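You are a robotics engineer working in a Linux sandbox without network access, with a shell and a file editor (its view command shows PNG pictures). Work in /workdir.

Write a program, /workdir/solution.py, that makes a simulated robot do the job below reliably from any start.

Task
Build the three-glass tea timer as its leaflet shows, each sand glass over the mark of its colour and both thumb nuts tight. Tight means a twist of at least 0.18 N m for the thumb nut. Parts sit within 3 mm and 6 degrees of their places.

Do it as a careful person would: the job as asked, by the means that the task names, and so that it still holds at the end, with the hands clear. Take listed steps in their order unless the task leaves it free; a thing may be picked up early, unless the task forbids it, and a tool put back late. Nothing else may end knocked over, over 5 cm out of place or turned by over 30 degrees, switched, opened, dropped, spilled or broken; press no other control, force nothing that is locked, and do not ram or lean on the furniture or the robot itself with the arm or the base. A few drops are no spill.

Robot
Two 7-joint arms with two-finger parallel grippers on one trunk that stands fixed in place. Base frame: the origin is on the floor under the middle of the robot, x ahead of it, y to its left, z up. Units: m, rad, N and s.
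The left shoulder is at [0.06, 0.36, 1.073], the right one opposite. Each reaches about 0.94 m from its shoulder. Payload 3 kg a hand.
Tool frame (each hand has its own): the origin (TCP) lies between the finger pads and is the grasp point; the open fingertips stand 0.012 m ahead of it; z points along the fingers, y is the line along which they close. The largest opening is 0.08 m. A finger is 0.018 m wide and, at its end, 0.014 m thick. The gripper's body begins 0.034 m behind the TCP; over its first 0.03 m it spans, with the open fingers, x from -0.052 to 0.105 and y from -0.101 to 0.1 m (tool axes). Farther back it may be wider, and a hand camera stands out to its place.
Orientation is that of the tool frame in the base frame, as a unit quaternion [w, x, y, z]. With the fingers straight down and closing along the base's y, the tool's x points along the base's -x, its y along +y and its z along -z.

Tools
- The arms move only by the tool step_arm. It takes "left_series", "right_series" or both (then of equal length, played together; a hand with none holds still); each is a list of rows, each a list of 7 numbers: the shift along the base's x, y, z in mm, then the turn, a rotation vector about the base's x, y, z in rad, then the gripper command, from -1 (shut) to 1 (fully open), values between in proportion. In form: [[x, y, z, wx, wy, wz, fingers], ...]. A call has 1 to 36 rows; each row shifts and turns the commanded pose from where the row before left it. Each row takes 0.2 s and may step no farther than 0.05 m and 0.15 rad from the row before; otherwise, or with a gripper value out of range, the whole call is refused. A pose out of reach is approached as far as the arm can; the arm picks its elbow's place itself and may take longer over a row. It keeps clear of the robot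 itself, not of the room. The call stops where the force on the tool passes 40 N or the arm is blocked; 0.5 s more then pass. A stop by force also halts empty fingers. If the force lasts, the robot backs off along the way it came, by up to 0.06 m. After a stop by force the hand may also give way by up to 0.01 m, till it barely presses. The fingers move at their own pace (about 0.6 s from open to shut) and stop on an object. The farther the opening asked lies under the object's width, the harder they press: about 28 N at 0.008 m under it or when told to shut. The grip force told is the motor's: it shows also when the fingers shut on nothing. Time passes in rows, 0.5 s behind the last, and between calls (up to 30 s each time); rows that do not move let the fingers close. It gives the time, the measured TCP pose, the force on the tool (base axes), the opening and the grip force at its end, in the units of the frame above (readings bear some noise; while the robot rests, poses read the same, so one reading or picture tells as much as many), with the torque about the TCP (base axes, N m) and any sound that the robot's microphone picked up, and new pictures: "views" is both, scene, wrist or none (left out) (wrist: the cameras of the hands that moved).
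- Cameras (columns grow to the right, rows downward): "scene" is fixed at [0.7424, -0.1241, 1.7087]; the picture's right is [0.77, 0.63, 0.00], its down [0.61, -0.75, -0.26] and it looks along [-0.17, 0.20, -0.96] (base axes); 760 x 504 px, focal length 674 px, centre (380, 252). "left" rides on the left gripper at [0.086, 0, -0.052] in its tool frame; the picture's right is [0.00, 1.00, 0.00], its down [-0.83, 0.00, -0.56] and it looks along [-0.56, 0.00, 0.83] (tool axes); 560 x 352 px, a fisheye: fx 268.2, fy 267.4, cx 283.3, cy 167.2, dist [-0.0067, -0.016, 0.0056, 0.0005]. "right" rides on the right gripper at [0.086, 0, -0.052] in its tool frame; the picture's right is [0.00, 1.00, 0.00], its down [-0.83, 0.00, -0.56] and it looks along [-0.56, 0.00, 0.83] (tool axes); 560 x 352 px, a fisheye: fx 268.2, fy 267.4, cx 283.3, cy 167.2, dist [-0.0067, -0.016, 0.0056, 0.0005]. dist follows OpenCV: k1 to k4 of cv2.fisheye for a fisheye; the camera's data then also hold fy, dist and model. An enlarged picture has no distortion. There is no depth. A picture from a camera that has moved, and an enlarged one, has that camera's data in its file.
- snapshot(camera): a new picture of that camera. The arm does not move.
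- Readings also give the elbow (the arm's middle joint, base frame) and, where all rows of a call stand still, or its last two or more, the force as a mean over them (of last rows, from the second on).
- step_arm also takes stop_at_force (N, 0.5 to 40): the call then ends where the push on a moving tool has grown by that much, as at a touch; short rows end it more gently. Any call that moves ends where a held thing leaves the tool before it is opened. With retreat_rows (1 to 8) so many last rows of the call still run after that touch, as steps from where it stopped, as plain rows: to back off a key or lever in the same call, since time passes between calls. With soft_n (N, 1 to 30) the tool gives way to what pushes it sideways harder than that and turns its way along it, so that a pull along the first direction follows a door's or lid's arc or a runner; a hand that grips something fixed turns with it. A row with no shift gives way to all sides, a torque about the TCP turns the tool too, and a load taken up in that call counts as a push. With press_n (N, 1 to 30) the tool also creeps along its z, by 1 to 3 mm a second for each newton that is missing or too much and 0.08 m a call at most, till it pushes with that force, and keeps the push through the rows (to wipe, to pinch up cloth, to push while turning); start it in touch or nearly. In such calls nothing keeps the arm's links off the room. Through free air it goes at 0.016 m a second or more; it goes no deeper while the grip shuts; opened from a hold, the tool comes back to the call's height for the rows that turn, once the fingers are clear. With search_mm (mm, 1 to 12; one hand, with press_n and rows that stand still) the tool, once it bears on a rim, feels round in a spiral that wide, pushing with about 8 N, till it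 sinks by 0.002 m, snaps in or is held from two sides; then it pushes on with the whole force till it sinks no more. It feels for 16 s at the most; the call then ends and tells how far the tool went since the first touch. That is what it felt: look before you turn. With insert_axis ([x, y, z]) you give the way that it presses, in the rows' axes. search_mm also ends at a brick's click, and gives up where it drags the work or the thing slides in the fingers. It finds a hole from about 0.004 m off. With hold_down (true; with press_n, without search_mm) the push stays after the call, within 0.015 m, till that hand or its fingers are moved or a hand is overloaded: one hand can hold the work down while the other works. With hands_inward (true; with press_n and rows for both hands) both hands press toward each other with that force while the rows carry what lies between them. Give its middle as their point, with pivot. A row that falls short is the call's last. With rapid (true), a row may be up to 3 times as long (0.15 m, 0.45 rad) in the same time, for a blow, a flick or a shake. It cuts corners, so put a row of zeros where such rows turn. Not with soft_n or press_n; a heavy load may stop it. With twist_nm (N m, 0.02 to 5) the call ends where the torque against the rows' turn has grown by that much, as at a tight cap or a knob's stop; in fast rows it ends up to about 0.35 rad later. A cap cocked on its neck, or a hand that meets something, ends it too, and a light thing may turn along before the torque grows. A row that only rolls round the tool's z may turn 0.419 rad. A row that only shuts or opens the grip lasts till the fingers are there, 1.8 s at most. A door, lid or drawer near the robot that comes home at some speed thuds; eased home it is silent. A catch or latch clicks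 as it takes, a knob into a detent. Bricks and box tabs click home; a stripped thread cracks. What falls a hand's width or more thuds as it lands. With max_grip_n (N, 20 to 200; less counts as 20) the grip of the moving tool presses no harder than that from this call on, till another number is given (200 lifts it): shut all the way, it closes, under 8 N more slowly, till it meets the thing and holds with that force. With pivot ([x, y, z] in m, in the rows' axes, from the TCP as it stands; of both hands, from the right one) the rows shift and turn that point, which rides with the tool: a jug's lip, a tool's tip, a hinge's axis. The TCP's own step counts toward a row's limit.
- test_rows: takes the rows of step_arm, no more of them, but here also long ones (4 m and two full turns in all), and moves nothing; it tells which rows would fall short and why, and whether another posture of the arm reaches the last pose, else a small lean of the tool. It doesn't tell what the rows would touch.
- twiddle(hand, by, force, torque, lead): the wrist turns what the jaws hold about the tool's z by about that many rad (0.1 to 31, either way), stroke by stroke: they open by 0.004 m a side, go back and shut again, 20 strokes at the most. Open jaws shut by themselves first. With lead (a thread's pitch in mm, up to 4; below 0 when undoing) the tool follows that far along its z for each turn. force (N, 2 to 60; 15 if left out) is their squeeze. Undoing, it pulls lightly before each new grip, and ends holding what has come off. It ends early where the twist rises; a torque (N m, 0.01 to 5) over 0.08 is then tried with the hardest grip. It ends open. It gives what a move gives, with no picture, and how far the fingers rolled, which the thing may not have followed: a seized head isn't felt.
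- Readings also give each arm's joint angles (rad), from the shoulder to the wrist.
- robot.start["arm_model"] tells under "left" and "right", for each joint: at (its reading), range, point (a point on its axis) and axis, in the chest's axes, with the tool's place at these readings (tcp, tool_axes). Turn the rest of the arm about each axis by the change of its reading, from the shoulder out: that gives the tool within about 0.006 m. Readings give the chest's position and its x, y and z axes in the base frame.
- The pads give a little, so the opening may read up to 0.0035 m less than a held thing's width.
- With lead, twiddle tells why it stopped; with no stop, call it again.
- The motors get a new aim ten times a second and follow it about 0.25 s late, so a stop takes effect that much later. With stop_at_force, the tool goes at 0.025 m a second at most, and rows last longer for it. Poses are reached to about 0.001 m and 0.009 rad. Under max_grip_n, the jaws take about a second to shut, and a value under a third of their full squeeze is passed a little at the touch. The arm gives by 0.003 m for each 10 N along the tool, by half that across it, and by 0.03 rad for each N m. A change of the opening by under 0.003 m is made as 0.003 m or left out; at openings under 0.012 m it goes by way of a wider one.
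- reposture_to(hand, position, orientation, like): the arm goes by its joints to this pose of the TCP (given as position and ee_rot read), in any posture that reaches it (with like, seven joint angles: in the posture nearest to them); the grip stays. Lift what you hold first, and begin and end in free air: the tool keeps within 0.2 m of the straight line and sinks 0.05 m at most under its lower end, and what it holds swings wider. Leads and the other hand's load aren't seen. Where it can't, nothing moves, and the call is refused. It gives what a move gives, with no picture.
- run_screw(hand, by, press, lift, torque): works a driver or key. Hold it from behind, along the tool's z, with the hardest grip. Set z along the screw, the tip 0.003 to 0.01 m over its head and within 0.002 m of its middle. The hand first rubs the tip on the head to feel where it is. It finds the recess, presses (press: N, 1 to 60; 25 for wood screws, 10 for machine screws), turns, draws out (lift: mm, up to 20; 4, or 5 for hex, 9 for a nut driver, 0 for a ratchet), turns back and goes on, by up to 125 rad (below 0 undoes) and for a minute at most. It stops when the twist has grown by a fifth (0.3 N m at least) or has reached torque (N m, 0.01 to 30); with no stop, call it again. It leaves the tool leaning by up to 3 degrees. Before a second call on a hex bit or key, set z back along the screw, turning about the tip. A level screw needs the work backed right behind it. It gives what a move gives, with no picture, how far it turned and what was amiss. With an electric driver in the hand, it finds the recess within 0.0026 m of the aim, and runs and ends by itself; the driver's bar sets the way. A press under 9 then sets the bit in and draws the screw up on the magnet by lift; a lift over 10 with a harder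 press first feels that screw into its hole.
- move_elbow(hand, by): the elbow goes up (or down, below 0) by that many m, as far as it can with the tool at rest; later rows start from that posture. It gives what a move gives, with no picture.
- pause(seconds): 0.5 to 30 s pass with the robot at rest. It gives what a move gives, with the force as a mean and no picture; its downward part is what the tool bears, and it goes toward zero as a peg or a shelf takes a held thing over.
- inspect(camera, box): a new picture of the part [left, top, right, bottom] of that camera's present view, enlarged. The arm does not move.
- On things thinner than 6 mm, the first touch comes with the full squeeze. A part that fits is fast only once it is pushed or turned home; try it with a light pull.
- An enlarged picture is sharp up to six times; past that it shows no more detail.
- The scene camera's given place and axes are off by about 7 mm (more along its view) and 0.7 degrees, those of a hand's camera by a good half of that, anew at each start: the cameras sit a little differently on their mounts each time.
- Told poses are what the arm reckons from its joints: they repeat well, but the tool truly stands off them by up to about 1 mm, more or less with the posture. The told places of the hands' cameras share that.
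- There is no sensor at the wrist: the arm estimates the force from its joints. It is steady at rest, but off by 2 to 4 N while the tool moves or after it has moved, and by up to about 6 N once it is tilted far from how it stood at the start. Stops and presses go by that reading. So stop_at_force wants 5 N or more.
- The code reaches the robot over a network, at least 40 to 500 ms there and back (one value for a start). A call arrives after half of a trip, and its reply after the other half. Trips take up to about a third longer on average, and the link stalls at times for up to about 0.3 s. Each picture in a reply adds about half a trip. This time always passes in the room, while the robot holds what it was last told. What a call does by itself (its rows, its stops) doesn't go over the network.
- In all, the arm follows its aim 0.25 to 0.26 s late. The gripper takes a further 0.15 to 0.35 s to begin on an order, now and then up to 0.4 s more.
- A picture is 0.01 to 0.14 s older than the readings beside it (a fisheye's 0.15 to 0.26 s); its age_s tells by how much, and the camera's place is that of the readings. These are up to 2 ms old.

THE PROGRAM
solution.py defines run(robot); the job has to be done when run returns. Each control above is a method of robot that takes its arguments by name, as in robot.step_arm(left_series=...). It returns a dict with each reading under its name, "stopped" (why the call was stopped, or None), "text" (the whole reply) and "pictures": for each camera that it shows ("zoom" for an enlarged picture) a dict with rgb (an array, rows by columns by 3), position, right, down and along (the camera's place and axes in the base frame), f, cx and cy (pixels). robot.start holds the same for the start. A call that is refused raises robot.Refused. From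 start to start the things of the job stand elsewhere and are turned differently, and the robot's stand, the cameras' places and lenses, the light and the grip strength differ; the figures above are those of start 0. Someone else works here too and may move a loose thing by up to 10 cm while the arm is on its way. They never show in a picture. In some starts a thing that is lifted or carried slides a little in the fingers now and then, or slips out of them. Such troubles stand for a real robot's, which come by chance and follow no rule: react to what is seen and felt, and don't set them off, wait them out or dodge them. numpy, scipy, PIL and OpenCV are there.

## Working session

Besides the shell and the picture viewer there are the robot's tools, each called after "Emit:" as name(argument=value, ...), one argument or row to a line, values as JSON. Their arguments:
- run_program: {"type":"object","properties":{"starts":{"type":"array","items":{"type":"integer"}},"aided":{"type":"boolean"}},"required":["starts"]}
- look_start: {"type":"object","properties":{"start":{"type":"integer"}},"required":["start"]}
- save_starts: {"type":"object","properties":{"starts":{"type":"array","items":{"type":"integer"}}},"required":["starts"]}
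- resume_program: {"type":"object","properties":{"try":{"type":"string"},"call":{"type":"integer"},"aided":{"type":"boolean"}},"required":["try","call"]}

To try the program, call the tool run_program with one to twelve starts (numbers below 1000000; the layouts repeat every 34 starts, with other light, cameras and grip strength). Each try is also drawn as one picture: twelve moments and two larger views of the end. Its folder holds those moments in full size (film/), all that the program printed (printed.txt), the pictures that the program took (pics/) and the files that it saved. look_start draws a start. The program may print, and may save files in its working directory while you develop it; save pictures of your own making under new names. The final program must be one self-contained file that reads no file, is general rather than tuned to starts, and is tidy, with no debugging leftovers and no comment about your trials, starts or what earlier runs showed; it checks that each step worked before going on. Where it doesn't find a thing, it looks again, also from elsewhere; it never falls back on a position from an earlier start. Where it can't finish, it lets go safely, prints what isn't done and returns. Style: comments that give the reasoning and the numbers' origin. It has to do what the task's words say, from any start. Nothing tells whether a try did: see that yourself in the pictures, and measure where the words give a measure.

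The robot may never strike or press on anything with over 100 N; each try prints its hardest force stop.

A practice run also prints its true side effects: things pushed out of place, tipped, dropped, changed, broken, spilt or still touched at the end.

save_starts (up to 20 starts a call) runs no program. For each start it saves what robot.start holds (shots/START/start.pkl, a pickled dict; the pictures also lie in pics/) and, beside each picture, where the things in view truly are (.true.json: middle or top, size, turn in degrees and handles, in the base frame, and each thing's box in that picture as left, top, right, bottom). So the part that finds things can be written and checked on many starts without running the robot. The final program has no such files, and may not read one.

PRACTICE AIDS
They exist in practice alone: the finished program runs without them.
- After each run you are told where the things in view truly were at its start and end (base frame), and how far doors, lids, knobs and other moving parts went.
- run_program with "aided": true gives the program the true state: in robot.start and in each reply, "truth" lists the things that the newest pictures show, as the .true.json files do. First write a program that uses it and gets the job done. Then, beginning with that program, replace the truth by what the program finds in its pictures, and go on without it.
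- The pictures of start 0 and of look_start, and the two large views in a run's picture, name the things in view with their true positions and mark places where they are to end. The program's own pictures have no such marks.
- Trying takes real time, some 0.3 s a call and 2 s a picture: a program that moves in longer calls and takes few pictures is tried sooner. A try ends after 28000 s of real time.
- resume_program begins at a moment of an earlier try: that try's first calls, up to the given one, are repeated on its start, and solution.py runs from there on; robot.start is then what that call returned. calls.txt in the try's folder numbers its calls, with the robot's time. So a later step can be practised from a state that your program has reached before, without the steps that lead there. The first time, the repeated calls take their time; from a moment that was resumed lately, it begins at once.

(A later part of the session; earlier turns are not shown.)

```bash
cd /workdir; cat dev/z_dev.py dev/off.py dev/truthlib.py last.sh mont.py; ls runs; ls runs/016_start4 | head -100
```

```text
# ======== development wrapper
import sys, time, pickle, traceback, os
np.set_printoptions(suppress=True, precision=4, linewidth=200)
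LOG = []; STATE = dict(t=0.0, n=0, calls=0, truth={}, job=None)
def log(*a):
    with open('log.txt', 'a') as f: f.write(f"[{STATE['t']:.0f} #{STATE['calls']}] " + ' '.join(str(x) for x in a) + '\n')
_call = Arm.call
def call(self, control, **k):
    r = _call(self, control, **k); STATE['t'] = r.get('t', STATE['t']); STATE['calls'] += 1
    if r.get('truth'): STATE['truth'] = r['truth']
    if r.get('stopped'): log('   stop', self.name, self['position'], self['wrist_force'], r['stopped'][:70])
    txt = r.get('text', '')
    for line in txt.splitlines():
        if any(w in line.lower() for w in ('sound', 'heard', 'fell short', 'out of reach', 'thud', 'click', 'crack')): log('   text', line[:200])
    return r
Arm.call = call
NAMES = {'base': 'timer base', 'pillar': 'timer pillar', 'bar': 'timer top bar', 'nut': 'thumb nut'}
HALF = {'base': 0.063, 'pillar': 0.045, 'bar': 0.005, 'nut': 0.008, 'glass': 0.0525}
def vs_truth(p):
    if p.kind not in HALF: return ''
    n = NAMES.get(p.kind) or f'{p.colour} sand glass'; c = p.point(0, 0, HALF[p.kind])
    T = [t for t in STATE['truth'] or [] if t['name'] == n]
    if not T: return ''
    t = min(T, key=lambda t: np.linalg.norm(c - t['centre']))
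    return f"err {np.round(1000 * (c - t['centre']), 1)}" + (f" {wrap(p.yaw - t['yaw'], 180):.1f}" if p.kind in ('base', 'bar') else '') + (f" tilt {t['tilt']}" if t.get('tilt') else '')
def overlay(view, parts, others):
    im = (np.clip(view.rgb[:, :, ::-1] / 255, 0, 1) ** 0.7 * 255).astype(np.uint8).copy()
    for o in all_outlines([view], parts, others):
        for u in view.pixels(o.points): cv2.circle(im, tuple(int(v) for v in np.round(u * 16)), 12, (0, 255, 0), -1, cv2.LINE_AA, 4)
    return im
_fit = fit
def fit(views, parts, spread, others=(), pivot=None, frame=np.eye(3)):
    out, share = _fit(views, parts, spread, others, pivot, frame)
    who = sys._getframe(1).f_code.co_name
    if who not in ('find', 'calibrate'):
        STATE['n'] += 1; n = STATE['n']
        d = (out[0].p - parts[0].p) @ frame * 1000; r = np.degrees(Rotation.from_matrix(out[0].R @ parts[0].R.T).as_rotvec()) @ frame
        log(f'   fit{n} {who} {parts[0].name} {share:.2f} d {np.round(d, 1)} r {np.round(r, 1)}', vs_truth(out[0]))
        cv2.imwrite(f'fit{n:03d}.jpg', overlay(views[0], out, others))
        v = views[0]
        pk = lambda L: [(q.kind, q.p, q.R, q.colour) for q in L]
        pic = dict(v.picture); pic['rgb'] = cv2.imencode('.jpg', pic['rgb'], [1, 97])[1]
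        pickle.dump(dict(pic=pic, hand=v.arm.name, err=v.arm.camera_error, col=v.arm.table_colour, w=v.opening, parts=pk(parts), others=pk(others), spread=spread, pivot=pivot, frame=frame, truth=STATE['truth']), open(f'fit{n:03d}.pkl', 'wb'))
    return out, share
def traced(cls, name, show):
    f = getattr(cls, name)
    def g(self, *a, **k):
        t0 = time.process_time(); r = f(self, *a, **k); log(name, show(self, r, *a), f'cpu {time.process_time() - t0:.0f}' if time.process_time() - t0 > 3 else ''); return r
    setattr(cls, name, g)
def fm(m): return 'none' if m is None or m.arm is None else f"{m.arm.name} {m.part.name} {m.part.p} -> {m.seat or m.target.p} tilt {m.place.tilt:.0f} yaw {m.pick.yaw if m.pick else 0:.0f}>{m.place.yaw:.0f} off {m.offset} cost {m.cost:.1f}"
def before(cls, name, show):
    f = getattr(cls, name)
    def g(self, *a, **k):
        log('>', name, show(self, *a)); return f(self, *a, **k)
    setattr(cls, name, g)
before(Job, 'pick', lambda s, m: fm(m)); before(Job, 'fit_in', lambda s, m: ''); before(Job, 'put_down', lambda s, m: ''); before(Job, 'tighten', lambda s, m: m)
before(Job, 'follow_timer', lambda s, m: '')
traced(Job, 'pick', lambda s, r, m: (m.arm['width'], m.arm['grip_force']))
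traced(Job, 'read_marks', lambda s, r: s.bench.marks)
traced(Job, 'start_nut', lambda s, r, a, seat: (r, a['position']))
traced(Job, 'regrip', lambda s, r, a, seat: (a['position'], a['width'], a['grip_force'], round(s.turned[seat])))
traced(Job, 'turned_along', lambda s, r, a, seat, most: f"{r:.1f} of {most:.0f} z {a['position'][2]} turned {s.turned[seat]:.0f}")
traced(Job, 'mean_twist', lambda s, r, a: f"{r:.3f} {a['wrist_force']} z {a['position'][2]}")
traced(Job, 'pull_tight', lambda s, r, *a: f'{r:.3f}')
traced(Arm, 'lower', lambda s, r, d, **k: f"{d:.4f} missing {r:.4f} at {s['position']} F {s['wrist_force']}")
traced(Arm, 'settle', lambda s, r, pose, point=np.zeros(3): f"miss {np.round(1000 * (pose.p + pose.R @ point - s.position - s.orientation @ point), 1)} {np.round(np.degrees(Rotation.from_matrix(pose.R @ s.orientation.T).as_rotvec()), 1)}")
traced(Planner, 'base_move', lambda s, r, b: fm(r))
traced(Survey, 'find', lambda s, r, model, *a: f"{model[0].name} z {model[0].p[2]:.3f} {r[1]:.2f} " + (f"{r[0][0].p} {r[0][0].yaw:.0f}" if r[0] else ''))
_cal = calibrate
def calibrate(arm, views, base):
    b, q = _cal(arm, views, base); log('calibrate', arm.name, f'{q:.2f}', arm.camera_error, b.p, vs_truth(b)); return b, q
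_inv = Survey.inventory
def inventory(self, bench):
    b = _inv(self, bench); k = STATE['job'].surveys
    im = np.zeros((300, 400, 3), np.uint8); im[b.on_table > 0] = 80
    for pts, col in [(b.clutter, (0, 0, 255))] + [(p.surface(), (255, 128, 0) if p in b.fixtures else (0, 255, 0)) for p in b.things]:
        for x in pts: cv2.circle(im, (int((x[1] + 0.6) / CELL), int((x[0] - 0.2) / CELL)), int(col[2] > 0), col, -1)
    cv2.imwrite(f'map{k}.png', im)
    for i, v in enumerate(self.views): cv2.imwrite(f'survey{k}_{i}.jpg', overlay(v, [*b.timer, *b.loose], b.fixtures))
    pk = lambda L: [(q.kind, q.p, q.R, q.colour) for q in L]
    pickle.dump(dict(views=[dict(pic=v.picture, hand=v.arm.name, err=v.arm.camera_error, col=v.arm.table_colour, w=v.opening) for v in self.views], table=self.table, timer=pk(b.timer), fixtures=pk(b.fixtures), loose=pk(b.loose), filled=[(s.kind, s.x, s.colour) for s in b.filled], truth=STATE['truth']), open(f'survey{k}.pkl', 'wb'))
    return b
Survey.inventory = inventory
_init = Job.__init__
def init(self, robot): _init(self, robot); STATE['job'] = self
Job.__init__ = init
_print = print
def print(*a): log('PRINT', *a); _print(f"[{STATE['t']:.0f}]", *a)
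_run = run
def run(robot):
    try: _run(robot)
    except Exception: print(traceback.format_exc()[-700:])
"""offline helpers"""
import pickle, glob, json, sys, os, numpy as np, cv2
sys.path.insert(0,'/workdir')
from mont import mont
np.set_printoptions(suppress=True,precision=4,linewidth=220)
MODS=[m for m in ['a_head','b_arm','c_parts','d_bench','e_see','f_find','g_plan','h_job'] if os.path.exists(f'/workdir/dev/{m}.py')]
for _m in MODS: exec(compile(open(f'/workdir/dev/{_m}.py').read(),_m,'exec'))
class FakeArm:
    def __init__(s,name): s.name=name; s.camera_error=np.zeros(6); s.table_colour=None; s.w=0.08
    def __getitem__(s,k): return s.w
def draw(view,parts,scale=1,others=(),gamma=0.7,col=(0,255,0)):
    im=(np.clip(view.rgb[:,:,::-1]/255,0,1)**gamma*255).astype(np.uint8).copy()
    im=cv2.resize(im,None,fx=scale,fy=scale,interpolation=cv2.INTER_CUBIC)
    for p in parts:
        for o in outlines(view,p,[q for q in list(parts)+list(others) if q is not p]):
            for u in view.pixels(o.points): cv2.circle(im,tuple(np.round(((u+.5)*scale-.5)*16).astype(int)),12,col,-1,cv2.LINE_AA,4)
    return im
def table_colour(pics):
    px=np.vstack([p['rgb'][::3,::3].reshape(-1,3) for p in pics]).astype(float)+6
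    l=np.log(px); a=l[:,0]-l[:,1]; b=l[:,1]-l[:,2]
    ok=(b>0.15)&(a>0.1)&(px.sum(1)>np.median(px.sum(1)))
    return np.median(px[ok],axis=0)-6
def load11(s):
    d=pickle.load(open(f'/workdir/runs/011_start{s}/data.pkl','rb'))
    arms={h:FakeArm(h) for h in ('left','right')}; V={}
    for h,a in arms.items(): a.table_colour=table_colour([v['pic'] for v in d['views'] if v['hand']==h and v['tag']=='survey'])
    for v in d['views']:
        a=arms[v['hand']]; a.w=v['st'][v['hand']+'_width']; V.setdefault((v['tag'],v['hand']),[]).append(View(a,v['pic']))
    return d['truth'],arms,V
def calib_truth(arm,views,base,lock=(0.01,0.01,0,0,0,0.1)):
    spread=np.r_[lock,[0.005]*3,[0.008]*3]
    for reach in (0.01,0.008,0.006,0.004,0.003,0.002,0.001,0.001,0.001):
        edges,rates=[],[]
        for view in views:
            for o in outlines(view,base):
                edges.append(Edges.of(o,reach)); rates.append(np.c_[edges[-1].rates(base.p,np.eye(3)),-edges[-1].rates(view.eye,view.told_axes.T)])
        step=robust_step(rates,edges,np.r_[np.zeros(6),arm.camera_error],spread,reach)
        [base]=moved([base],step[:6],base.p,np.eye(3)); arm.camera_error=arm.camera_error+step[6:]
    return base,sharpness(edges)
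def plane_pic(view,origin,ex,ey,rx,ry,step,gamma=0.7):
    X,Y=np.meshgrid(np.arange(rx[0],rx[1]+1e-9,step),np.arange(ry[0],ry[1]+1e-9,step))
    P=origin+X[...,None]*ex+Y[...,None]*ey
    return sample(view.rgb,view.pixels(P)),X,Y
S15=[34,37,41,46,52,56,57,62,66,67]
def truth_parts(T):
    K={'timer base':('base',''),'timer pillar':('pillar',''),'timer top bar':('bar',''),'thumb nut':('nut',''),'red sand glass':('glass','red'),'green sand glass':('glass','green'),'yellow sand glass':('glass','yellow')}
    out=[]
    for t in T:
        if t['name'] in K:
            k,c=K[t['name']]; p=Part(k,np.array([*t['centre'][:2],0.73+HOLDER_LIFT[k]]),turn_z(t['yaw']),c)
            if not any(q.name==p.name and flat_distance(q.p,p.p)<0.01 for q in out): out.append(p)
    return out
def load15(s,cal=True):
    d=pickle.load(open(f'/workdir/runs/015_start{s}/data.pkl','rb'))
    arms={h:FakeArm(h) for h in ('left','right')}; V={}
    for h,a in arms.items(): a.table_colour=table_colour([v['pic'] for v in d['views'] if v['hand']==h and v['tag']=='survey'])
    for v in d['views']:
        a=arms[v['hand']]; a.w=v['st'][v['hand']+'_width']; V.setdefault((v['tag'],v['hand']),[]).append(View(a,v['pic']))
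    f=f'/workdir/tmp/cal{s}.pkl'
    if cal and os.path.exists(f):
        for h,e in pickle.load(open(f,'rb')).items(): arms[h].camera_error=e
    return d['truth'],truth_parts(d['truth']),arms,V
import json,pickle,numpy as np
def merged(i):
    T={}
    for c in ['scene','left','right']:
        for t in json.load(open(f'/workdir/shots/{i}/pics/000_{c}.true.json'))['things']:
            T[(t['name'],tuple(t['centre']))]=t
    return list(T.values())
#!/bin/bash
# print the latest run folder
ls -d /workdir/runs/* | tail -${1:-1}
import sys,cv2,numpy as np
def mont(files,out,cols=3,scale=1.0,labels=None):
    ims=[cv2.imread(f) if isinstance(f,str) else f for f in files]
    h=max(i.shape[0] for i in ims);w=max(i.shape[1] for i in ims)
    rows=(len(ims)+cols-1)//cols
    M=np.zeros((rows*h,cols*w,3),np.uint8)
    for k,i in enumerate(ims):
        i=i.copy()
        if labels: cv2.putText(i,str(labels[k]),(5,22),0,0.7,(0,255,255),2)
        M[k//cols*h:k//cols*h+i.shape[0],k%cols*w:k%cols*w+i.shape[1]]=i
    if scale!=1: M=cv2.resize(M,None,fx=scale,fy=scale,interpolation=cv2.INTER_AREA if scale<1 else cv2.INTER_CUBIC)
    cv2.imwrite(out,M)
if __name__=='__main__':
    import os
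    mont(sys.argv[4:],sys.argv[1],int(sys.argv[2]),float(sys.argv[3]),[os.path.basename(f)[:-4] for f in sys.argv[4:]])
003_start1
004_start0
005_start0
006_start8
007_start8
008_start8
009_start8
010_start8
011_start1
011_start14
011_start16
011_start26
012_start2
012_start27
012_start8
013_start2
013_start36
013_start70
014_start2
014_start70
015_start34
015_start37
015_start41
015_start46
015_start52
015_start56
015_start57
015_start62
015_start66
015_start67
016_start0
016_start1
016_start27
016_start4
calls.txt
film
film.png
fit001.jpg
fit001.pkl
fit002.jpg
fit002.pkl
fit003.jpg
fit003.pkl
fit004.jpg
fit004.pkl
fit005.jpg
fit005.pkl
fit006.jpg
fit006.pkl
fit007.jpg
fit007.pkl
fit008.jpg
fit008.pkl
fit009.jpg
fit009.pkl
fit010.jpg
fit010.pkl
fit011.jpg
fit011.pkl
fit012.jpg
fit012.pkl
fit013.jpg
fit013.pkl
fit014.jpg
fit014.pkl
fit015.jpg
fit015.pkl
fit016.jpg
fit016.pkl
fit017.jpg
fit017.pkl
fit018.jpg
fit018.pkl
fit019.jpg
fit019.pkl
fit020.jpg
fit020.pkl
fit021.jpg
fit021.pkl
fit022.jpg
fit022.pkl
fit023.jpg
fit023.pkl
fit024.jpg
fit024.pkl
fit025.jpg
fit025.pkl
fit026.jpg
fit026.pkl
fit027.jpg
fit027.pkl
fit028.jpg
fit028.pkl
fit029.jpg
fit029.pkl
fit030.jpg
fit030.pkl
fit031.jpg
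fit031.pkl
fit032.jpg
fit032.pkl
fit033.jpg
fit033.pkl
fit034.jpg
fit034.pkl
fit035.jpg
fit035.pkl
fit036.jpg
fit036.pkl
fit037.jpg
fit037.pkl
fit038.jpg
fit038.pkl
fit039.jpg
fit039.pkl
fit040.jpg
fit040.pkl
fit041.jpg
fit041.pkl
fit042.jpg
fit042.pkl
fit043.jpg
fit043.pkl
fit044.jpg
fit044.pkl
fit045.jpg
fit045.pkl
fit046.jpg
fit046.pkl
fit047.jpg
fit047.pkl
fit048.jpg
fit048.pkl
fit049.jpg
```

```bash
cd /workdir; cat dev/t2.py | head -120; head -150 runs/014_start2/printed.txt
```

```text
def run(robot):
    np.set_printoptions(suppress=True, precision=4, linewidth=200)
    R = Arm(robot, 'right'); L = Arm(robot, 'left')
    T = {}
    def upd(r):
        n = {}
        for t in r.get('truth') or []: n.setdefault(t['name'], []).append(t)
        T.update(n)
    def look():
        upd(robot.snapshot(camera='scene'))
    def show(tag, r=None):
        r = R.readings
        print(tag, r['t'], R.position, 'yaw', round(heading([R.orientation[1,1], -R.orientation[0,1]]),1), 'F', R['wrist_force'], 'M', R['moment'], R['width'], R['grip_force'], [l for l in r['text'].split('\n') if not l.startswith(('t:', 'left_', 'right_', 'chest'))])
    def tr():
        look(); upd(robot.snapshot(camera='right'))
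        print('    ', [(t['centre'], t['yaw'], t['tilt']) for n in ['timer base', 'timer top bar', 'thumb nut'] for t in T[n]])
    upd(robot.start)
    L.move(L.aim.at_height(1.1), Pose(np.array([0.38, 0.33, 1.15])))
    R.move(Pose(np.array([0.5, -0.25, 1.1]))); look()
    def base():
        B = T['timer base'][0]; c = np.array(B['centre']); c[2] = 0
        return c, turn_z(B['yaw'])[:, 0], B['yaw']
    def fine(pose):
        R.move(pose); R.call('pause', seconds=0.5)
        for i in range(3):
            e = pose.p - R.position
            if np.hypot(*e[:2]) < 0.0005: break
            R.move(R.aim.shifted(e)); R.call('pause', seconds=0.5)
    def pick(pose, w, width):
        for k in range(3):
            R.fingers = w / 0.04 - 1
            R.move(pose.at_height(0.98), pose.shifted(up(0.03))); fine(pose); R.set_opening(0)
            s = R.move(pose.shifted(up(0.04)), step=0.01) or R.move(pose.at_height(0.98))
            if not s and R.holds(width): return
            print('pick failed', s)
    def lower(d):
        R.move(R.aim.shifted(up(-d)), step=0.01, stop_at_force=6); show('lower')
    c, u, yaw = base()
    mode = 'A' if c[1] > 0.06 else 'B' if c[1] > 0 else 'C'
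    print(mode)
    for t, s in zip(sorted(T['timer pillar'], key=lambda t: t['centre'][0]), (1, -1)):
        p = np.array(t['centre']); p[2] = 0.824
        tilt = 10 if flat_distance(p, R.shoulder) < 0.83 else 30
        y = heading(p - R.shoulder)
        pick(Pose(p, y, tilt), 0.04, 0.015)
        c, u, yaw = base(); q = c + s * 0.064 * u
        R.move(Pose(q + up(0.98), y, tilt)); fine(Pose(q + up(0.942), y, tilt)); lower(0.12)
        R.set_opening(0.035); R.move(R.aim.at_height(0.98)); tr()
    t = T['timer top bar'][0]; p = np.array(t['centre']); p[2] = 0.753
    pick(Pose(p, t['yaw']), 0.07, 0.04)
    c, u, yaw = base(); y = min(R.yaws_for(c, yaw, 180), key=lambda y: abs(y - 50))
    R.move(Pose(c + up(0.98), y)); fine(Pose(c + up(0.866), y)); lower(0.03); R.set_opening(0.06); R.move(R.aim.at_height(0.98)); tr()
    R.move(Pose(np.array([0.5, 0.137, 0.98]), 60)); upd(robot.snapshot(camera='right'))
    t = max(T['thumb nut'], key=lambda t: t['centre'][1])
    p = np.array(t['centre']); p[2] = 0.7445
    c, u, yaw = base()
    pick(Pose(p, 60), 0.05, 0.027); upd(robot.snapshot(camera='right'))
    c, u, yaw = base()
    q = c + 0.064 * u; own = heading(q - R.shoulder); y = own + 170
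    def st(tag):
        upd(robot.snapshot(camera='right')); r = R.readings
        n = max(T['thumb nut'], key=lambda t: t['centre'][2]); B = T['timer base'][0]
        print(tag, r['t'], R.position, round(heading([R.orientation[1,1], -R.orientation[0,1]]),1), 'F', R['wrist_force'], 'M', R['moment'], R['width'], R['grip_force'], 'nut', n['centre'][2], n['yaw'], 'base', B['yaw'], B['tilt'], 'rel', round(wrap(n['yaw'] - B['yaw'])), (r['stopped'] or '')[:60], r.get('sound', ''), flush=True)
        return n, B
    R.move(Pose(q + up(0.98), y)); fine(Pose(q + up(0.876), y)); lower(0.02); st('down')
    R.move(Pose(np.array([q[0], q[1], R.position[2]]), y))
    def regrip(z):
        R.set_opening(0.036)
        R.move(Pose(q + up(z + 0.001), y), turn=20); R.move(Pose(q + up(z), y)); R.call('pause', seconds=0.5)
        R.set_opening(0); return st('regrip')
    for k in range(6):
        a = R.aim
        R.move(a.shifted(up(-0.001)))
        R.move(Pose(a.p + up(-0.00175), a.yaw - 270), turn=20); n, B = st('stroke')
        R.move(R.aim.shifted(up(0.001)))
        regrip(0.869 - 0.00075 * (k + 1))
    for j in range(4): R.call('pause', seconds=0.5); st('pause')
    rel = None; still = 0
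    for k in range(4):
        R.move(R.aim.shifted(up(-0.004)), step=0.001); st('pressed')
        for j in range(26):
            R.move(Pose(R.aim.p + up(-0.001 / 36), R.aim.yaw - 10), turn=5); n, B = st('turn')
            r = wrap(n['yaw'] - B['yaw'])
            still += rel is not None and abs(wrap(r - rel)) < 5; rel = r
            if still >= 2: break
        if still >= 2: break
        R.move(R.aim.shifted(up(0.004))); regrip(0.864)
    R.move(R.aim.shifted(up(0.004))); regrip(0.864)
    for depth in (0.004, 0.004, 0.004):
        R.move(R.aim.shifted(up(-depth)), step=0.001); st('pressed')
        for j in range(10):
            R.move(Pose(R.aim.p, R.aim.yaw - 4), turn=2); st('tight')
    for j in range(10):
        R.move(Pose(R.aim.p, R.aim.yaw + 4), turn=2); st('undo')
    R.move(R.aim.shifted(up(0.012)));R.set_opening(0.05); R.move(R.aim.at_height(0.98))
    for i in range(40): print('.' * 60)
C
lower 22.2 [ 0.6661 -0.0978  0.8305] yaw 33.7 F [-0.9, -0.9, 0.0] M [0.12, -0.05, 0.04] 0.0143 39.4 ["right joints allow a turn about the tool's z of: [2.793, -4.014]", "stopped in row 12 (right hand): the force on the tool changed by as much as was asked; the commanded pose now lies on the row's line, as far along as the tool got"]
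     [([0.62, -0.054, 0.793], -44.0, 0), ([0.44, 0.055, 0.751], -22.0, 0), ([0.497, 0.137, 0.738], 99.0, 0), ([0.585, 0.059, 0.738], 39.0, 0)]
lower 42.9 [ 0.5748 -0.0095  0.8302] yaw 31.2 F [-0.7, -0.1, -0.2] M [0.03, 0.07, 0.01] 0.0145 38.8 ["right joints allow a turn about the tool's z of: [3.142, -4.887]", "stopped in row 12 (right hand): the force on the tool changed by as much as was asked; the commanded pose now lies on the row's line, as far along as the tool got"]
     [([0.621, -0.054, 0.793], -44.0, 0), ([0.44, 0.055, 0.751], -22.0, 0), ([0.497, 0.137, 0.738], 99.0, 0), ([0.585, 0.059, 0.738], 39.0, 0)]
lower 67.3 [ 0.6217 -0.054   0.8444] yaw 136.1 F [-0.9, -1.1, -0.2] M [0.17, -0.16, 0.1] 0.039 38.6 ["right joints allow a turn about the tool's z of: [4.538, -2.269]", "stopped in row 4 (right hand): the force on the tool changed by as much as was asked; the commanded pose now lies on the row's line, as far along as the tool got"]
     [([0.621, -0.054, 0.793], -44.0, 0), ([0.621, -0.054, 0.843], 136.0, 0), ([0.497, 0.137, 0.738], 99.0, 0), ([0.585, 0.059, 0.738], 39.0, 0)]
lower 93.4 [ 0.6672 -0.0984  0.8681] yaw -166.7 F [-0.9, -1.0, -0.7] M [0.19, 0.03, -0.11] 0.0257 38.5 ["right joints allow a turn about the tool's z of: [5.585, -1.222]", "stopped in row 3 (right hand): the force on the tool changed by as much as was asked; the commanded pose now lies on the row's line, as far along as the tool got"]
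down 93.4 [ 0.6672 -0.0984  0.8681] -166.7 F [-0.9, -1.0, -0.7] M [0.19, 0.03, -0.11] 0.0257 38.5 nut 0.862 -128.0 base -44.0 0 rel -84 stopped in row 3 (right hand): the force on the tool changed 
stroke 98.5 [ 0.6657 -0.1001  0.8674] -77.1 F [1.3, -2.2, 3.3] M [0.26, 0.01, 0.1] 0.0257 39.0 nut 0.861 -38.0 base -45.0 0 rel 7  
regrip 106.7 [ 0.6655 -0.0994  0.8672] -166.9 F [0.0, -1.4, -0.6] M [0.29, 0.11, 0.03] 0.026 39.1 nut 0.861 -38.0 base -45.0 0 rel 7  
stroke 111.0 [ 0.6658 -0.1003  0.8666] -77.3 F [0.3, -2.7, 4.3] M [0.09, 0.21, -0.13] 0.026 39.2 nut 0.86 52.0 base -45.0 0 rel 97  
regrip 119.3 [ 0.6663 -0.0991  0.8664] -166.8 F [1.1, -1.3, 0.4] M [0.17, 0.05, -0.03] 0.0257 39.5 nut 0.86 52.0 base -45.0 0 rel 97  
stroke 123.5 [ 0.6651 -0.0988  0.8656] -76.8 F [-3.2, -2.9, 4.3] M [0.27, -0.07, -0.03] 0.0257 38.9 nut 0.86 142.0 base -46.0 0 rel -172  
regrip 131.8 [ 0.6657 -0.0994  0.8652] -166.7 F [-0.5, -0.6, -1.2] M [0.12, -0.1, 0.04] 0.026 38.8 nut 0.86 142.0 base -45.0 0 rel -173  
stroke 136.1 [ 0.6658 -0.0996  0.8644] -77.1 F [-1.5, -0.8, 1.6] M [0.19, -0.01, -0.07] 0.026 39.0 nut 0.859 -128.0 base -47.0 0 rel -81  
regrip 144.3 [ 0.6653 -0.0991  0.8641] -166.8 F [0.4, -0.7, -0.1] M [0.02, 0.03, -0.14] 0.0257 39.0 nut 0.859 -128.0 base -46.0 0 rel -82  
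stroke 148.6 [ 0.6653 -0.0999  0.8636] -77.2 F [0.3, -2.1, 1.2] M [0.25, 0.08, -0.05] 0.0257 39.3 nut 0.858 -39.0 base -48.0 0 rel 9  
regrip 156.8 [ 0.6655 -0.0996  0.8634] -166.8 F [0.6, -1.9, -0.8] M [0.2, -0.18, -0.02] 0.026 38.4 nut 0.858 -38.0 base -47.0 0 rel 9  
stroke 161.1 [ 0.6658 -0.0999  0.8625] -77.1 F [-0.8, -3.7, 2.6] M [0.25, 0.1, -0.12] 0.026 39.1 nut 0.857 52.0 base -48.0 0 rel 100  
regrip 169.5 [ 0.6655 -0.0996  0.8617] -166.8 F [-0.2, -1.2, -1.5] M [0.12, -0.08, -0.19] 0.0257 38.9 nut 0.857 52.0 base -48.0 0 rel 100  
pause 170.7 [ 0.6655 -0.0995  0.8617] -166.8 F [-0.2, -1.3, -1.3] M [0.12, -0.08, -0.19] 0.0257 38.4 nut 0.857 52.0 base -48.0 0 rel 100  
pause 171.9 [ 0.6655 -0.0995  0.8617] -166.8 F [-0.1, -1.3, -1.4] M [0.13, -0.08, -0.19] 0.0257 38.9 nut 0.857 52.0 base -48.0 0 rel 100  
pause 173.1 [ 0.6655 -0.0995  0.8617] -166.8 F [-0.1, -1.4, -1.5] M [0.14, -0.09, -0.19] 0.0257 39.6 nut 0.857 52.0 base -48.0 0 rel 100  
pause 174.3 [ 0.6655 -0.0995  0.8617] -166.8 F [-0.1, -1.3, -1.5] M [0.12, -0.08, -0.19] 0.0257 38.8 nut 0.857 52.0 base -48.0 0 rel 100  
pressed 176.0 [ 0.6657 -0.0994  0.8617] -166.7 F [-2.8, -2.3, 6.3] M [0.11, 0.0, -0.16] 0.0257 38.6 nut 0.857 52.0 base -48.0 0 rel 100  
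turn 177.0 [ 0.666  -0.0992  0.862 ] -176.9 F [-2.4, -2.8, 6.9] M [0.05, -0.04, -0.06] 0.0257 38.5 nut 0.858 41.0 base -48.0 0 rel 89  
turn 178.1 [ 0.6657 -0.0994  0.8618] 173.3 F [-1.0, -3.1, 7.2] M [0.28, 0.07, -0.01] 0.0257 38.7 nut 0.857 32.0 base -48.0 0 rel 80  
turn 179.2 [ 0.6659 -0.0992  0.8618] 163.3 F [-1.7, -3.5, 6.4] M [0.16, 0.06, -0.05] 0.0257 38.6 nut 0.857 22.0 base -48.0 0 rel 70  
turn 180.3 [ 0.6659 -0.0992  0.8618] 153.2 F [-2.3, -3.7, 8.0] M [0.11, 0.02, -0.03] 0.0257 38.6 nut 0.857 12.0 base -48.0 0 rel 60  
turn 181.4 [ 0.666  -0.0992  0.8617] 143.3 F [-2.3, -3.1, 7.3] M [0.11, 0.0, -0.08] 0.0257 39.1 nut 0.857 2.0 base -48.0 0 rel 50  
turn 182.5 [ 0.6659 -0.0992  0.8617] 133.2 F [1.7, -2.9, 5.6] M [0.26, -0.2, -0.01] 0.0257 38.7 nut 0.857 -8.0 base -48.0 0 rel 40  
turn 183.6 [ 0.6659 -0.0992  0.8617] 123.5 F [0.3, -0.3, 4.1] M [0.14, -0.13, -0.09] 0.0257 39.1 nut 0.857 -18.0 base -48.0 0 rel 30  
turn 184.7 [ 0.666  -0.0992  0.8617] 113.2 F [2.1, -0.8, 4.6] M [0.1, 0.09, 0.08] 0.0257 39.4 nut 0.857 -28.0 base -48.0 0 rel 20  
turn 185.8 [ 0.666  -0.0992  0.8616] 103.2 F [0.7, -1.5, 3.5] M [0.32, 0.08, 0.16] 0.0257 38.8 nut 0.857 -38.0 base -48.0 0 rel 10  
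turn 186.8 [ 0.666  -0.0992  0.8616] 93.5 F [0.1, -0.5, 5.4] M [0.25, 0.01, -0.16] 0.0257 39.1 nut 0.857 -48.0 base -48.0 0 rel 0  
turn 187.9 [ 0.6661 -0.0992  0.8616] 83.4 F [-2.2, -2.6, 5.6] M [0.19, -0.13, -0.12] 0.0257 39.0 nut 0.857 -58.0 base -48.0 0 rel -10  
turn 189.2 [ 0.6659 -0.0994  0.8616] 73.2 F [2.3, -2.5, 5.2] M [0.39, -0.07, -0.05] 0.0257 38.7 nut 0.857 -69.0 base -48.0 0 rel -21  
turn 190.3 [ 0.6661 -0.0992  0.8615] 63.3 F [-0.9, -3.6, 5.7] M [0.23, -0.12, -0.09] 0.0257 38.9 nut 0.857 -78.0 base -48.0 0 rel -30  
turn 191.3 [ 0.6661 -0.0993  0.8615] 53.2 F [0.7, -3.2, 5.3] M [0.15, 0.09, -0.14] 0.0257 39.4 nut 0.857 -89.0 base -48.0 0 rel -41  
turn 192.4 [ 0.6658 -0.0995  0.8615] 43.3 F [1.5, -1.0, 4.7] M [0.06, -0.05, 0.0] 0.0257 38.9 nut 0.857 -98.0 base -48.0 0 rel -50  
turn 193.5 [ 0.6658 -0.0994  0.8615] 33.4 F [-0.4, -3.8, 5.1] M [0.15, -0.06, -0.11] 0.0257 39.3 nut 0.857 -108.0 base -48.0 0 rel -60  
turn 194.6 [ 0.6658 -0.0994  0.8615] 23.1 F [1.5, -3.7, 4.6] M [0.13, 0.06, -0.1] 0.0257 38.6 nut 0.857 -119.0 base -48.0 0 rel -71  
turn 195.7 [ 0.6658 -0.0995  0.8614] 13.3 F [-0.5, -3.2, 4.7] M [0.12, -0.19, 0.01] 0.0257 39.0 nut 0.857 -129.0 base -48.0 0 rel -81  
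turn 196.8 [ 0.6658 -0.0995  0.8614] 3.2 F [0.2, -4.7, 5.1] M [0.26, -0.13, -0.06] 0.0257 39.0 nut 0.857 -139.0 base -48.0 0 rel -91  
turn 197.9 [ 0.6658 -0.0995  0.8614] -6.7 F [-0.2, -4.2, 4.7] M [0.31, -0.01, 0.0] 0.0257 39.5 nut 0.857 -148.0 base -48.0 0 rel -100  
turn 199.0 [ 0.6658 -0.0996  0.8613] -16.8 F [0.3, -2.6, 4.7] M [0.07, 0.07, -0.14] 0.0257 39.1 nut 0.857 -159.0 base -48.0 0 rel -111  
turn 200.1 [ 0.6658 -0.0996  0.8613] -26.6 F [-0.2, -3.7, 4.7] M [0.12, -0.06, -0.06] 0.0257 39.0 nut 0.857 -168.0 base -48.0 0 rel -120  
turn 201.1 [ 0.6658 -0.0996  0.8613] -36.8 F [-1.1, -3.8, 4.3] M [0.27, -0.25, 0.06] 0.0257 39.3 nut 0.857 -179.0 base -48.0 0 rel -131  
turn 202.2 [ 0.6657 -0.0996  0.8612] -46.8 F [-0.4, -3.2, 5.0] M [0.18, -0.09, 0.13] 0.0257 39.4 nut 0.857 171.0 base -48.0 0 rel -141  
turn 203.3 [ 0.6657 -0.0996  0.8612] -56.6 F [-1.1, -3.3, 5.1] M [0.08, 0.0, -0.02] 0.0257 39.3 nut 0.857 162.0 base -48.0 0 rel -150  
turn 204.4 [ 0.6657 -0.0997  0.8612] -66.7 F [-1.3, -3.0, 5.1] M [0.16, -0.02, -0.04] 0.0257 39.2 nut 0.857 152.0 base -48.0 0 rel -160  
regrip 213.9 [ 0.6656 -0.0993  0.8625] -166.9 F [0.7, -2.4, 0.9] M [0.19, -0.1, -0.1] 0.026 38.4 nut 0.857 152.0 base -48.0 0 rel -160  
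pressed 215.6 [ 0.6656 -0.0991  0.8625] -166.8 F [-3.0, -3.2, 8.4] M [0.18, -0.06, -0.09] 0.026 38.7 nut 0.857 152.0 base -48.0 0 rel -160  
turn 216.7 [ 0.6657 -0.099   0.8625] -177.0 F [-3.6, -2.7, 6.3] M [0.07, -0.11, -0.1] 0.026 39.4 nut 0.857 142.0 base -48.0 0 rel -170  
turn 217.8 [ 0.6657 -0.099   0.8624] 173.2 F [-1.3, -0.6, 7.1] M [0.16, 0.14, -0.06] 0.026 39.0 nut 0.857 132.0 base -47.0 0 rel 179  
turn 218.9 [ 0.6657 -0.099   0.8624] 163.4 F [-0.8, -1.2, 6.7] M [0.27, -0.02, -0.05] 0.026 38.9 nut 0.857 122.0 base -47.0 0 rel 169  
turn 220.0 [ 0.6658 -0.0989  0.8624] 152.9 F [-3.4, -2.7, 8.0] M [0.17, -0.1, 0.17] 0.026 39.1 nut 0.857 112.0 base -47.0 0 rel 159  
turn 221.1 [ 0.6658 -0.0989  0.8623] 143.1 F [-1.0, 0.2, 5.0] M [0.08, 0.05, -0.02] 0.026 38.7 nut 0.857 102.0 base -47.0 0 rel 149  
turn 222.2 [ 0.6658 -0.0989  0.8623] 133.3 F [-0.7, 0.1, 8.1] M [0.07, -0.1, -0.09] 0.026 38.9 nut 0.857 92.0 base -47.0 0 rel 139  
turn 223.2 [ 0.6658 -0.0989  0.8623] 123.3 F [-1.7, -1.8, 8.0] M [0.14, -0.11, -0.09] 0.026 39.4 nut 0.857 82.0 base -47.0 0 rel 129  
turn 224.3 [ 0.6658 -0.0989  0.8622] 113.4 F [-1.4, -0.9, 7.7] M [0.14, -0.17, -0.02] 0.026 39.0 nut 0.856 72.0 base -47.0 0 rel 119  
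turn 225.4 [ 0.6659 -0.0988  0.8622] 103.1 F [-2.0, -3.4, 8.1] M [0.1, 0.07, -0.08] 0.026 38.7 nut 0.856 62.0 base -47.0 0 rel 109  
turn 226.5 [ 0.6659 -0.0989  0.8622] 93.4 F [-0.5, -2.2, 7.5] M [0.22, -0.08, 0.06] 0.026 39.2 nut 0.856 52.0 base -47.0 0 rel 99  
turn 227.6 [ 0.6659 -0.0989  0.8621] 83.1 F [-0.6, -0.9, 7.9] M [0.01, -0.13, 0.05] 0.026 39.0 nut 0.856 42.0 base -47.0 0 rel 89  
turn 228.9 [ 0.6659 -0.0989  0.8621] 73.3 F [-0.6, -0.3, 7.3] M [0.0, -0.03, 0.07] 0.026 39.5 nut 0.856 32.0 base -47.0 0 rel 79  
turn 229.9 [ 0.666  -0.0989  0.8621] 63.2 F [0.2, -0.6, 7.9] M [0.04, -0.08, 0.05] 0.026 39.2 nut 0.856 22.0 base -47.0 0 rel 69  
turn 231.1 [ 0.666 -0.099  0.862] 53.4 F [-0.4, -0.4, 7.3] M [0.18, -0.04, 0.09] 0.026 39.1 nut 0.856 12.0 base -47.0 0 rel 59  
turn 232.1 [ 0.666 -0.099  0.862] 43.3 F [-0.3, -1.2, 6.9] M [0.13, -0.02, 0.03] 0.026 39.1 nut 0.856 2.0 base -47.0 0 rel 49  
turn 233.2 [ 0.666 -0.099  0.862] 33.2 F [-0.7, -0.4, 5.8] M [0.11, -0.22, -0.1] 0.026 38.7 nut 0.856 -8.0 base -48.0 0 rel 40  
turn 234.3 [ 0.6659 -0.0991  0.862 ] 23.2 F [2.1, -2.2, 4.4] M [0.26, -0.14, 0.09] 0.026 39.1 nut 0.856 -18.0 base -48.0 0 rel 30  
turn 235.4 [ 0.6658 -0.0993  0.862 ] 13.2 F [0.8, -2.8, 4.7] M [0.4, -0.29, 0.05] 0.026 39.1 nut 0.856 -28.0 base -48.0 0 rel 20  
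turn 236.5 [ 0.6662 -0.0989  0.8619] 3.3 F [-2.8, -0.6, 6.2] M [0.22, -0.25, -0.1] 0.026 39.2 nut 0.856 -38.0 base -48.0 0 rel 10  
turn 237.6 [ 0.666  -0.0994  0.8615] -6.9 F [-0.5, -4.6, 4.1] M [0.34, -0.08, -0.09] 0.026 39.3 nut 0.856 -48.0 base -48.0 0 rel 0  
turn 238.7 [ 0.666  -0.0994  0.8615] -16.6 F [0.9, -3.3, 5.0] M [0.25, 0.05, -0.01] 0.026 38.8 nut 0.856 -58.0 base -48.0 0 rel -10  
turn 239.8 [ 0.6659 -0.0994  0.8615] -26.9 F [-0.2, -3.0, 5.0] M [0.2, -0.16, -0.2] 0.026 39.0 nut 0.856 -68.0 base -48.0 0 rel -20  
turn 240.8 [ 0.6659 -0.0995  0.8614] -36.6 F [0.1, -2.7, 5.5] M [0.07, -0.07, 0.07] 0.026 39.1 nut 0.856 -78.0 base -48.0 0 rel -30  
turn 241.9 [ 0.6659 -0.0995  0.8614] -46.9 F [-0.4, -2.9, 4.9] M [0.17, 0.08, -0.08] 0.026 38.6 nut 0.856 -88.0 base -48.0 0 rel -40  
turn 243.0 [ 0.6659 -0.0995  0.8614] -56.7 F [0.3, -2.3, 6.4] M [0.06, -0.03, -0.16] 0.026 38.9 nut 0.856 -98.0 base -48.0 0 rel -50  
turn 244.1 [ 0.6659 -0.0995  0.8614] -66.6 F [-0.1, -3.1, 5.3] M [0.29, -0.06, -0.03] 0.026 39.0 nut 0.856 -108.0 base -48.0 0 rel -60  
regrip 253.9 [ 0.6655 -0.0991  0.8632] -166.9 F [0.3, -0.1, 1.1] M [0.21, -0.23, -0.14] 0.026 38.6 nut 0.856 -108.0 base -47.0 0 rel -61  
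pressed 255.6 [ 0.6657 -0.099   0.8631] -166.9 F [-1.3, 0.0, 8.3] M [0.2, -0.19, -0.16] 0.026 38.8 nut 0.856 -108.0 base -47.0 0 rel -61  
turn 256.6 [ 0.6657 -0.0989  0.8631] -176.6 F [-0.4, -0.7, 7.1] M [0.0, 0.08, -0.17] 0.026 38.7 nut 0.856 -117.0 base -47.0 0 rel -70  
turn 257.9 [ 0.6657 -0.0988  0.863 ] 173.3 F [0.8, -2.3, 6.8] M [0.36, 0.22, -0.02] 0.026 39.1 nut 0.856 -127.0 base -47.0 0 rel -80  
turn 259.0 [ 0.6657 -0.0987  0.863 ] 163.4 F [0.1, -1.7, 6.6] M [0.05, -0.05, 0.2] 0.026 39.0 nut 0.856 -137.0 base -47.0 0 rel -90  
turn 260.1 [ 0.6657 -0.0986  0.863 ] 153.4 F [0.6, -1.6, 5.4] M [0.13, 0.04, 0.17] 0.026 39.3 nut 0.856 -147.0 base -47.0 0 rel -100  
turn 261.2 [ 0.6656 -0.0983  0.8624] 143.6 F [-0.2, -1.2, 6.6] M [0.18, -0.06, 0.25] 0.026 39.1 nut 0.856 -155.0 base -47.0 0 rel -108  
turn 262.3 [ 0.6652 -0.098   0.8622] 133.3 F [-0.9, 0.0, 7.3] M [0.12, -0.08, 0.01] 0.026 39.3 nut 0.856 -163.0 base -53.0 0 rel -110  
turn 263.4 [ 0.6653 -0.0985  0.862 ] 123.7 F [-0.3, -1.7, 6.0] M [0.31, 0.0, 0.02] 0.026 38.8 nut 0.856 -171.0 base -61.0 0 rel -110  
regrip 270.0 [ 0.6655 -0.0998  0.8632] -166.8 F [-0.5, -1.1, 0.4] M [0.05, -0.08, -0.1] 0.026 39.3 nut 0.856 -171.0 base -61.0 0 rel -110  
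pressed 271.7 [ 0.6657 -0.0997  0.8632] -166.8 F [-3.6, -2.3, 8.6] M [0.03, -0.01, -0.08] 0.026 38.7 nut 0.856 -171.0 base -61.0 0 rel -110  
tight 272.8 [ 0.6656 -0.0986  0.8633] -170.6 F [-0.2, -0.9, 6.6] M [0.13, 0.01, 0.22] 0.026 38.7 nut 0.856 -175.0 base -64.0 0 rel -111  
tight 273.9 [ 0.6659 -0.0988  0.8632] -174.3 F [-2.5, -0.2, 6.3] M [-0.1, -0.3, 0.04] 0.026 38.6 nut 0.856 -178.0 base -67.0 0 rel -111  
tight 275.0 [ 0.6656 -0.0984  0.8632] -178.4 F [-0.7, -1.4, 6.2] M [0.28, -0.17, 0.19] 0.026 38.9 nut 0.856 178.0 base -70.0 0 rel -112  
tight 276.1 [ 0.6659 -0.099   0.8631] 177.5 F [-1.4, -0.4, 6.7] M [0.33, -0.11, 0.15] 0.0257 38.9 nut 0.856 174.0 base -73.0 0 rel -113  
tight 277.1 [ 0.6658 -0.0986  0.8631] 173.5 F [-0.3, -1.4, 6.1] M [0.27, -0.05, 0.08] 0.0257 39.0 nut 0.856 171.0 base -77.0 0 rel -112  
tight 278.2 [ 0.6658 -0.0988  0.863 ] 169.6 F [-1.2, 0.5, 7.4] M [0.0, -0.12, 0.17] 0.0257 38.7 nut 0.856 167.0 base -80.0 0 rel -113  
tight 279.3 [ 0.6658 -0.0989  0.8629] 165.4 F [-1.2, -2.9, 6.9] M [0.04, -0.2, 0.22] 0.0257 38.7 nut 0.856 164.0 base -83.0 0 rel -113  
tight 280.4 [ 0.6658 -0.0986  0.8629] 161.5 F [-3.4, -2.1, 8.3] M [0.07, -0.22, -0.02] 0.0257 39.3 nut 0.856 160.0 base -87.0 0 rel -113  
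tight 281.6 [ 0.6658 -0.0989  0.8628] 157.5 F [-4.1, -1.5, 7.6] M [0.0, -0.35, -0.09] 0.0257 38.3 nut 0.856 157.0 base -90.0 0 rel -113  
tight 282.7 [ 0.6659 -0.0989  0.8627] 153.7 F [-0.6, -1.5, 9.2] M [0.27, 0.03, 0.12] 0.0257 39.1 nut 0.856 154.0 base -93.0 0 rel -113  
pressed 284.4 [ 0.6659 -0.0989  0.8627] 153.5 F [-3.6, -2.6, 15.9] M [0.32, 0.06, 0.0] 0.0257 38.8 nut 0.856 154.0 base -93.0 0 rel -113  
tight 285.5 [ 0.6659 -0.0981  0.8626] 149.6 F [-2.8, -1.6, 13.8] M [0.05, -0.09, 0.16] 0.0257 38.6 nut 0.856 151.0 base -95.0 0 rel -114  
tight 286.7 [ 0.666  -0.0983  0.8623] 145.6 F [0.2, 1.4, 12.2] M [0.01, -0.06, 0.25] 0.0257 39.2 nut 0.856 148.0 base -97.0 0 rel -115  
tight 287.8 [ 0.666  -0.0985  0.8622] 141.6 F [-2.9, -1.2, 13.9] M [0.05, 0.0, 0.19] 0.0257 39.3 nut 0.856 145.0 base -100.0 0 rel -115  
tight 288.8 [ 0.6663 -0.0982  0.8621] 137.5 F [-0.5, 0.0, 13.3] M [0.25, -0.01, 0.09] 0.0257 38.6 nut 0.856 141.0 base -104.0 0 rel -115  
tight 289.9 [ 0.6666 -0.0985  0.8616] 133.8 F [-1.7, -2.3, 13.9] M [0.26, 0.08, 0.19] 0.026 39.2 nut 0.856 139.0 base -105.0 0 rel -116  
tight 291.0 [ 0.6665 -0.0984  0.8614] 129.6 F [-0.6, 0.7, 13.9] M [-0.01, -0.01, 0.05] 0.026 38.7 nut 0.856 136.0 base -108.0 0 rel -116  
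tight 292.1 [ 0.6666 -0.0983  0.8613] 125.4 F [-0.6, 1.3, 13.1] M [0.11, -0.18, 0.01] 0.026 38.7 nut 0.856 133.0 base -111.0 0 rel -116  
tight 293.2 [ 0.6664 -0.0989  0.8612] 121.8 F [-2.3, -3.8, 12.5] M [0.33, 0.16, 0.14] 0.026 39.2 nut 0.856 130.0 base -114.0 0 rel -116  
tight 294.5 [ 0.6661 -0.0988  0.8612] 117.6 F [-4.3, -1.2, 13.0] M [0.39, -0.24, 0.03] 0.026 38.7 nut 0.856 127.0 base -116.0 0 rel -117  
tight 295.6 [ 0.6662 -0.0987  0.8611] 113.5 F [-0.8, -1.7, 11.6] M [0.3, -0.05, 0.3] 0.026 39.3 nut 0.856 123.0 base -119.0 0 rel -118  
pressed 297.2 [ 0.6662 -0.0987  0.8611] 113.3 F [-2.9, -4.5, 19.3] M [0.28, 0.05, 0.2] 0.026 38.6 nut 0.856 123.0 base -119.0 0 rel -118  
tight 298.3 [ 0.6663 -0.0985  0.8602] 109.6 F [-3.0, -2.1, 15.7] M [0.14, -0.02, 0.07] 0.026 38.4 nut 0.856 122.0 base -120.0 0 rel -118  
tight 299.4 [ 0.6665 -0.0983  0.8602] 105.5 F [-2.2, 0.5, 16.2] M [0.03, 0.01, 0.2] 0.026 38.9 nut 0.856 118.0 base -124.0 0 rel -118  
tight 300.5 [ 0.6663 -0.0987  0.8602] 101.4 F [-2.8, -2.9, 18.1] M [-0.07, 0.21, 0.27] 0.026 39.0 nut 0.856 114.0 base -128.0 0 rel -118  
tight 301.6 [ 0.6665 -0.098   0.8602] 97.7 F [-1.1, -0.5, 16.1] M [-0.08, 0.17, 0.08] 0.026 38.9 nut 0.856 110.0 base -132.0 0 rel -118  
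tight 302.7 [ 0.6669 -0.098   0.8603] 93.5 F [-1.6, 0.1, 16.4] M [0.21, -0.01, 0.15] 0.026 38.8 nut 0.856 106.0 base -136.0 0 rel -118  
tight 303.8 [ 0.6669 -0.0985  0.8603] 89.8 F [-0.6, -0.8, 16.0] M [-0.04, 0.07, 0.07] 0.026 39.1 nut 0.856 102.0 base -139.0 0 rel -119  
tight 304.8 [ 0.6665 -0.0981  0.8603] 85.7 F [-1.8, -0.1, 16.2] M [0.2, 0.03, 0.08] 0.026 39.2 nut 0.856 98.0 base -143.0 0 rel -119  
tight 305.9 [ 0.6669 -0.0985  0.8603] 81.6 F [0.7, -1.6, 16.0] M [0.2, 0.11, -0.03] 0.026 38.8 nut 0.856 94.0 base -147.0 0 rel -119  
tight 307.0 [ 0.6664 -0.0985  0.8603] 77.7 F [-1.1, -2.1, 17.3] M [0.15, 0.13, 0.16] 0.026 38.8 nut 0.856 90.0 base -151.0 0 rel -119  
tight 308.1 [ 0.6665 -0.0977  0.8602] 73.7 F [-1.9, 1.3, 15.5] M [0.14, -0.2, 0.24] 0.026 39.4 nut 0.856 86.0 base -155.0 0 rel -119  
undo 309.2 [ 0.6666 -0.0985  0.8603] 76.6 F [-0.6, -0.9, 16.3] M [0.31, 0.22, -0.3] 0.026 39.2 nut 0.856 89.0 base -152.0 0 rel -119  
undo 310.2 [ 0.6672 -0.0988  0.8602] 80.6 F [0.0, -1.1, 16.7] M [0.3, 0.01, -0.29] 0.026 38.5 nut 0.856 93.0 base -148.0 0 rel -119  
undo 311.3 [ 0.6674 -0.0984  0.8602] 84.9 F [1.1, -0.1, 14.6] M [0.29, 0.09, -0.27] 0.026 38.8 nut 0.856 97.0 base -144.0 0 rel -119  
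undo 312.4 [ 0.6675 -0.0984  0.8602] 88.5 F [2.3, 1.5, 14.9] M [0.22, -0.05, -0.24] 0.026 38.7 nut 0.856 101.0 base -140.0 0 rel -119  
undo 313.5 [ 0.667  -0.0985  0.8602] 92.8 F [-0.3, -1.9, 16.0] M [0.27, 0.01, -0.26] 0.026 39.8 nut 0.856 105.0 base -136.0 0 rel -119  
undo 314.6 [ 0.6674 -0.0977  0.8602] 96.8 F [0.9, 0.9, 14.9] M [0.41, -0.09, -0.26] 0.026 38.8 nut 0.856 109.0 base -132.0 0 rel -119  
undo 315.6 [ 0.6673 -0.0979  0.8602] 100.8 F [-0.2, -2.6, 15.7] M [0.57, -0.08, -0.24] 0.026 39.5 nut 0.856 113.0 base -128.0 0 rel -119  
undo 316.7 [ 0.6674 -0.0972  0.8602] 104.7 F [2.4, 1.2, 15.2] M [0.27, -0.03, -0.25] 0.026 39.1 nut 0.856 117.0 base -125.0 0 rel -118  
undo 317.8 [ 0.6669 -0.0977  0.8602] 108.6 F [-1.4, 1.9, 16.0] M [0.11, 0.11, -0.14] 0.026 39.7 nut 0.856 121.0 base -121.0 0 rel -118  
undo 318.9 [ 0.6668 -0.0975  0.8599] 112.8 F [0.3, 0.3, 14.1] M [0.29, 0.05, -0.09] 0.026 39.1 nut 0.856 125.0 base -116.0 0 rel -119  
............................................................
............................................................
............................................................
............................................................
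............................................................
............................................................
............................................................
............................................................
............................................................
............................................................
............................................................
............................................................
............................................................
............................................................
............................................................
............................................................
............................................................
```

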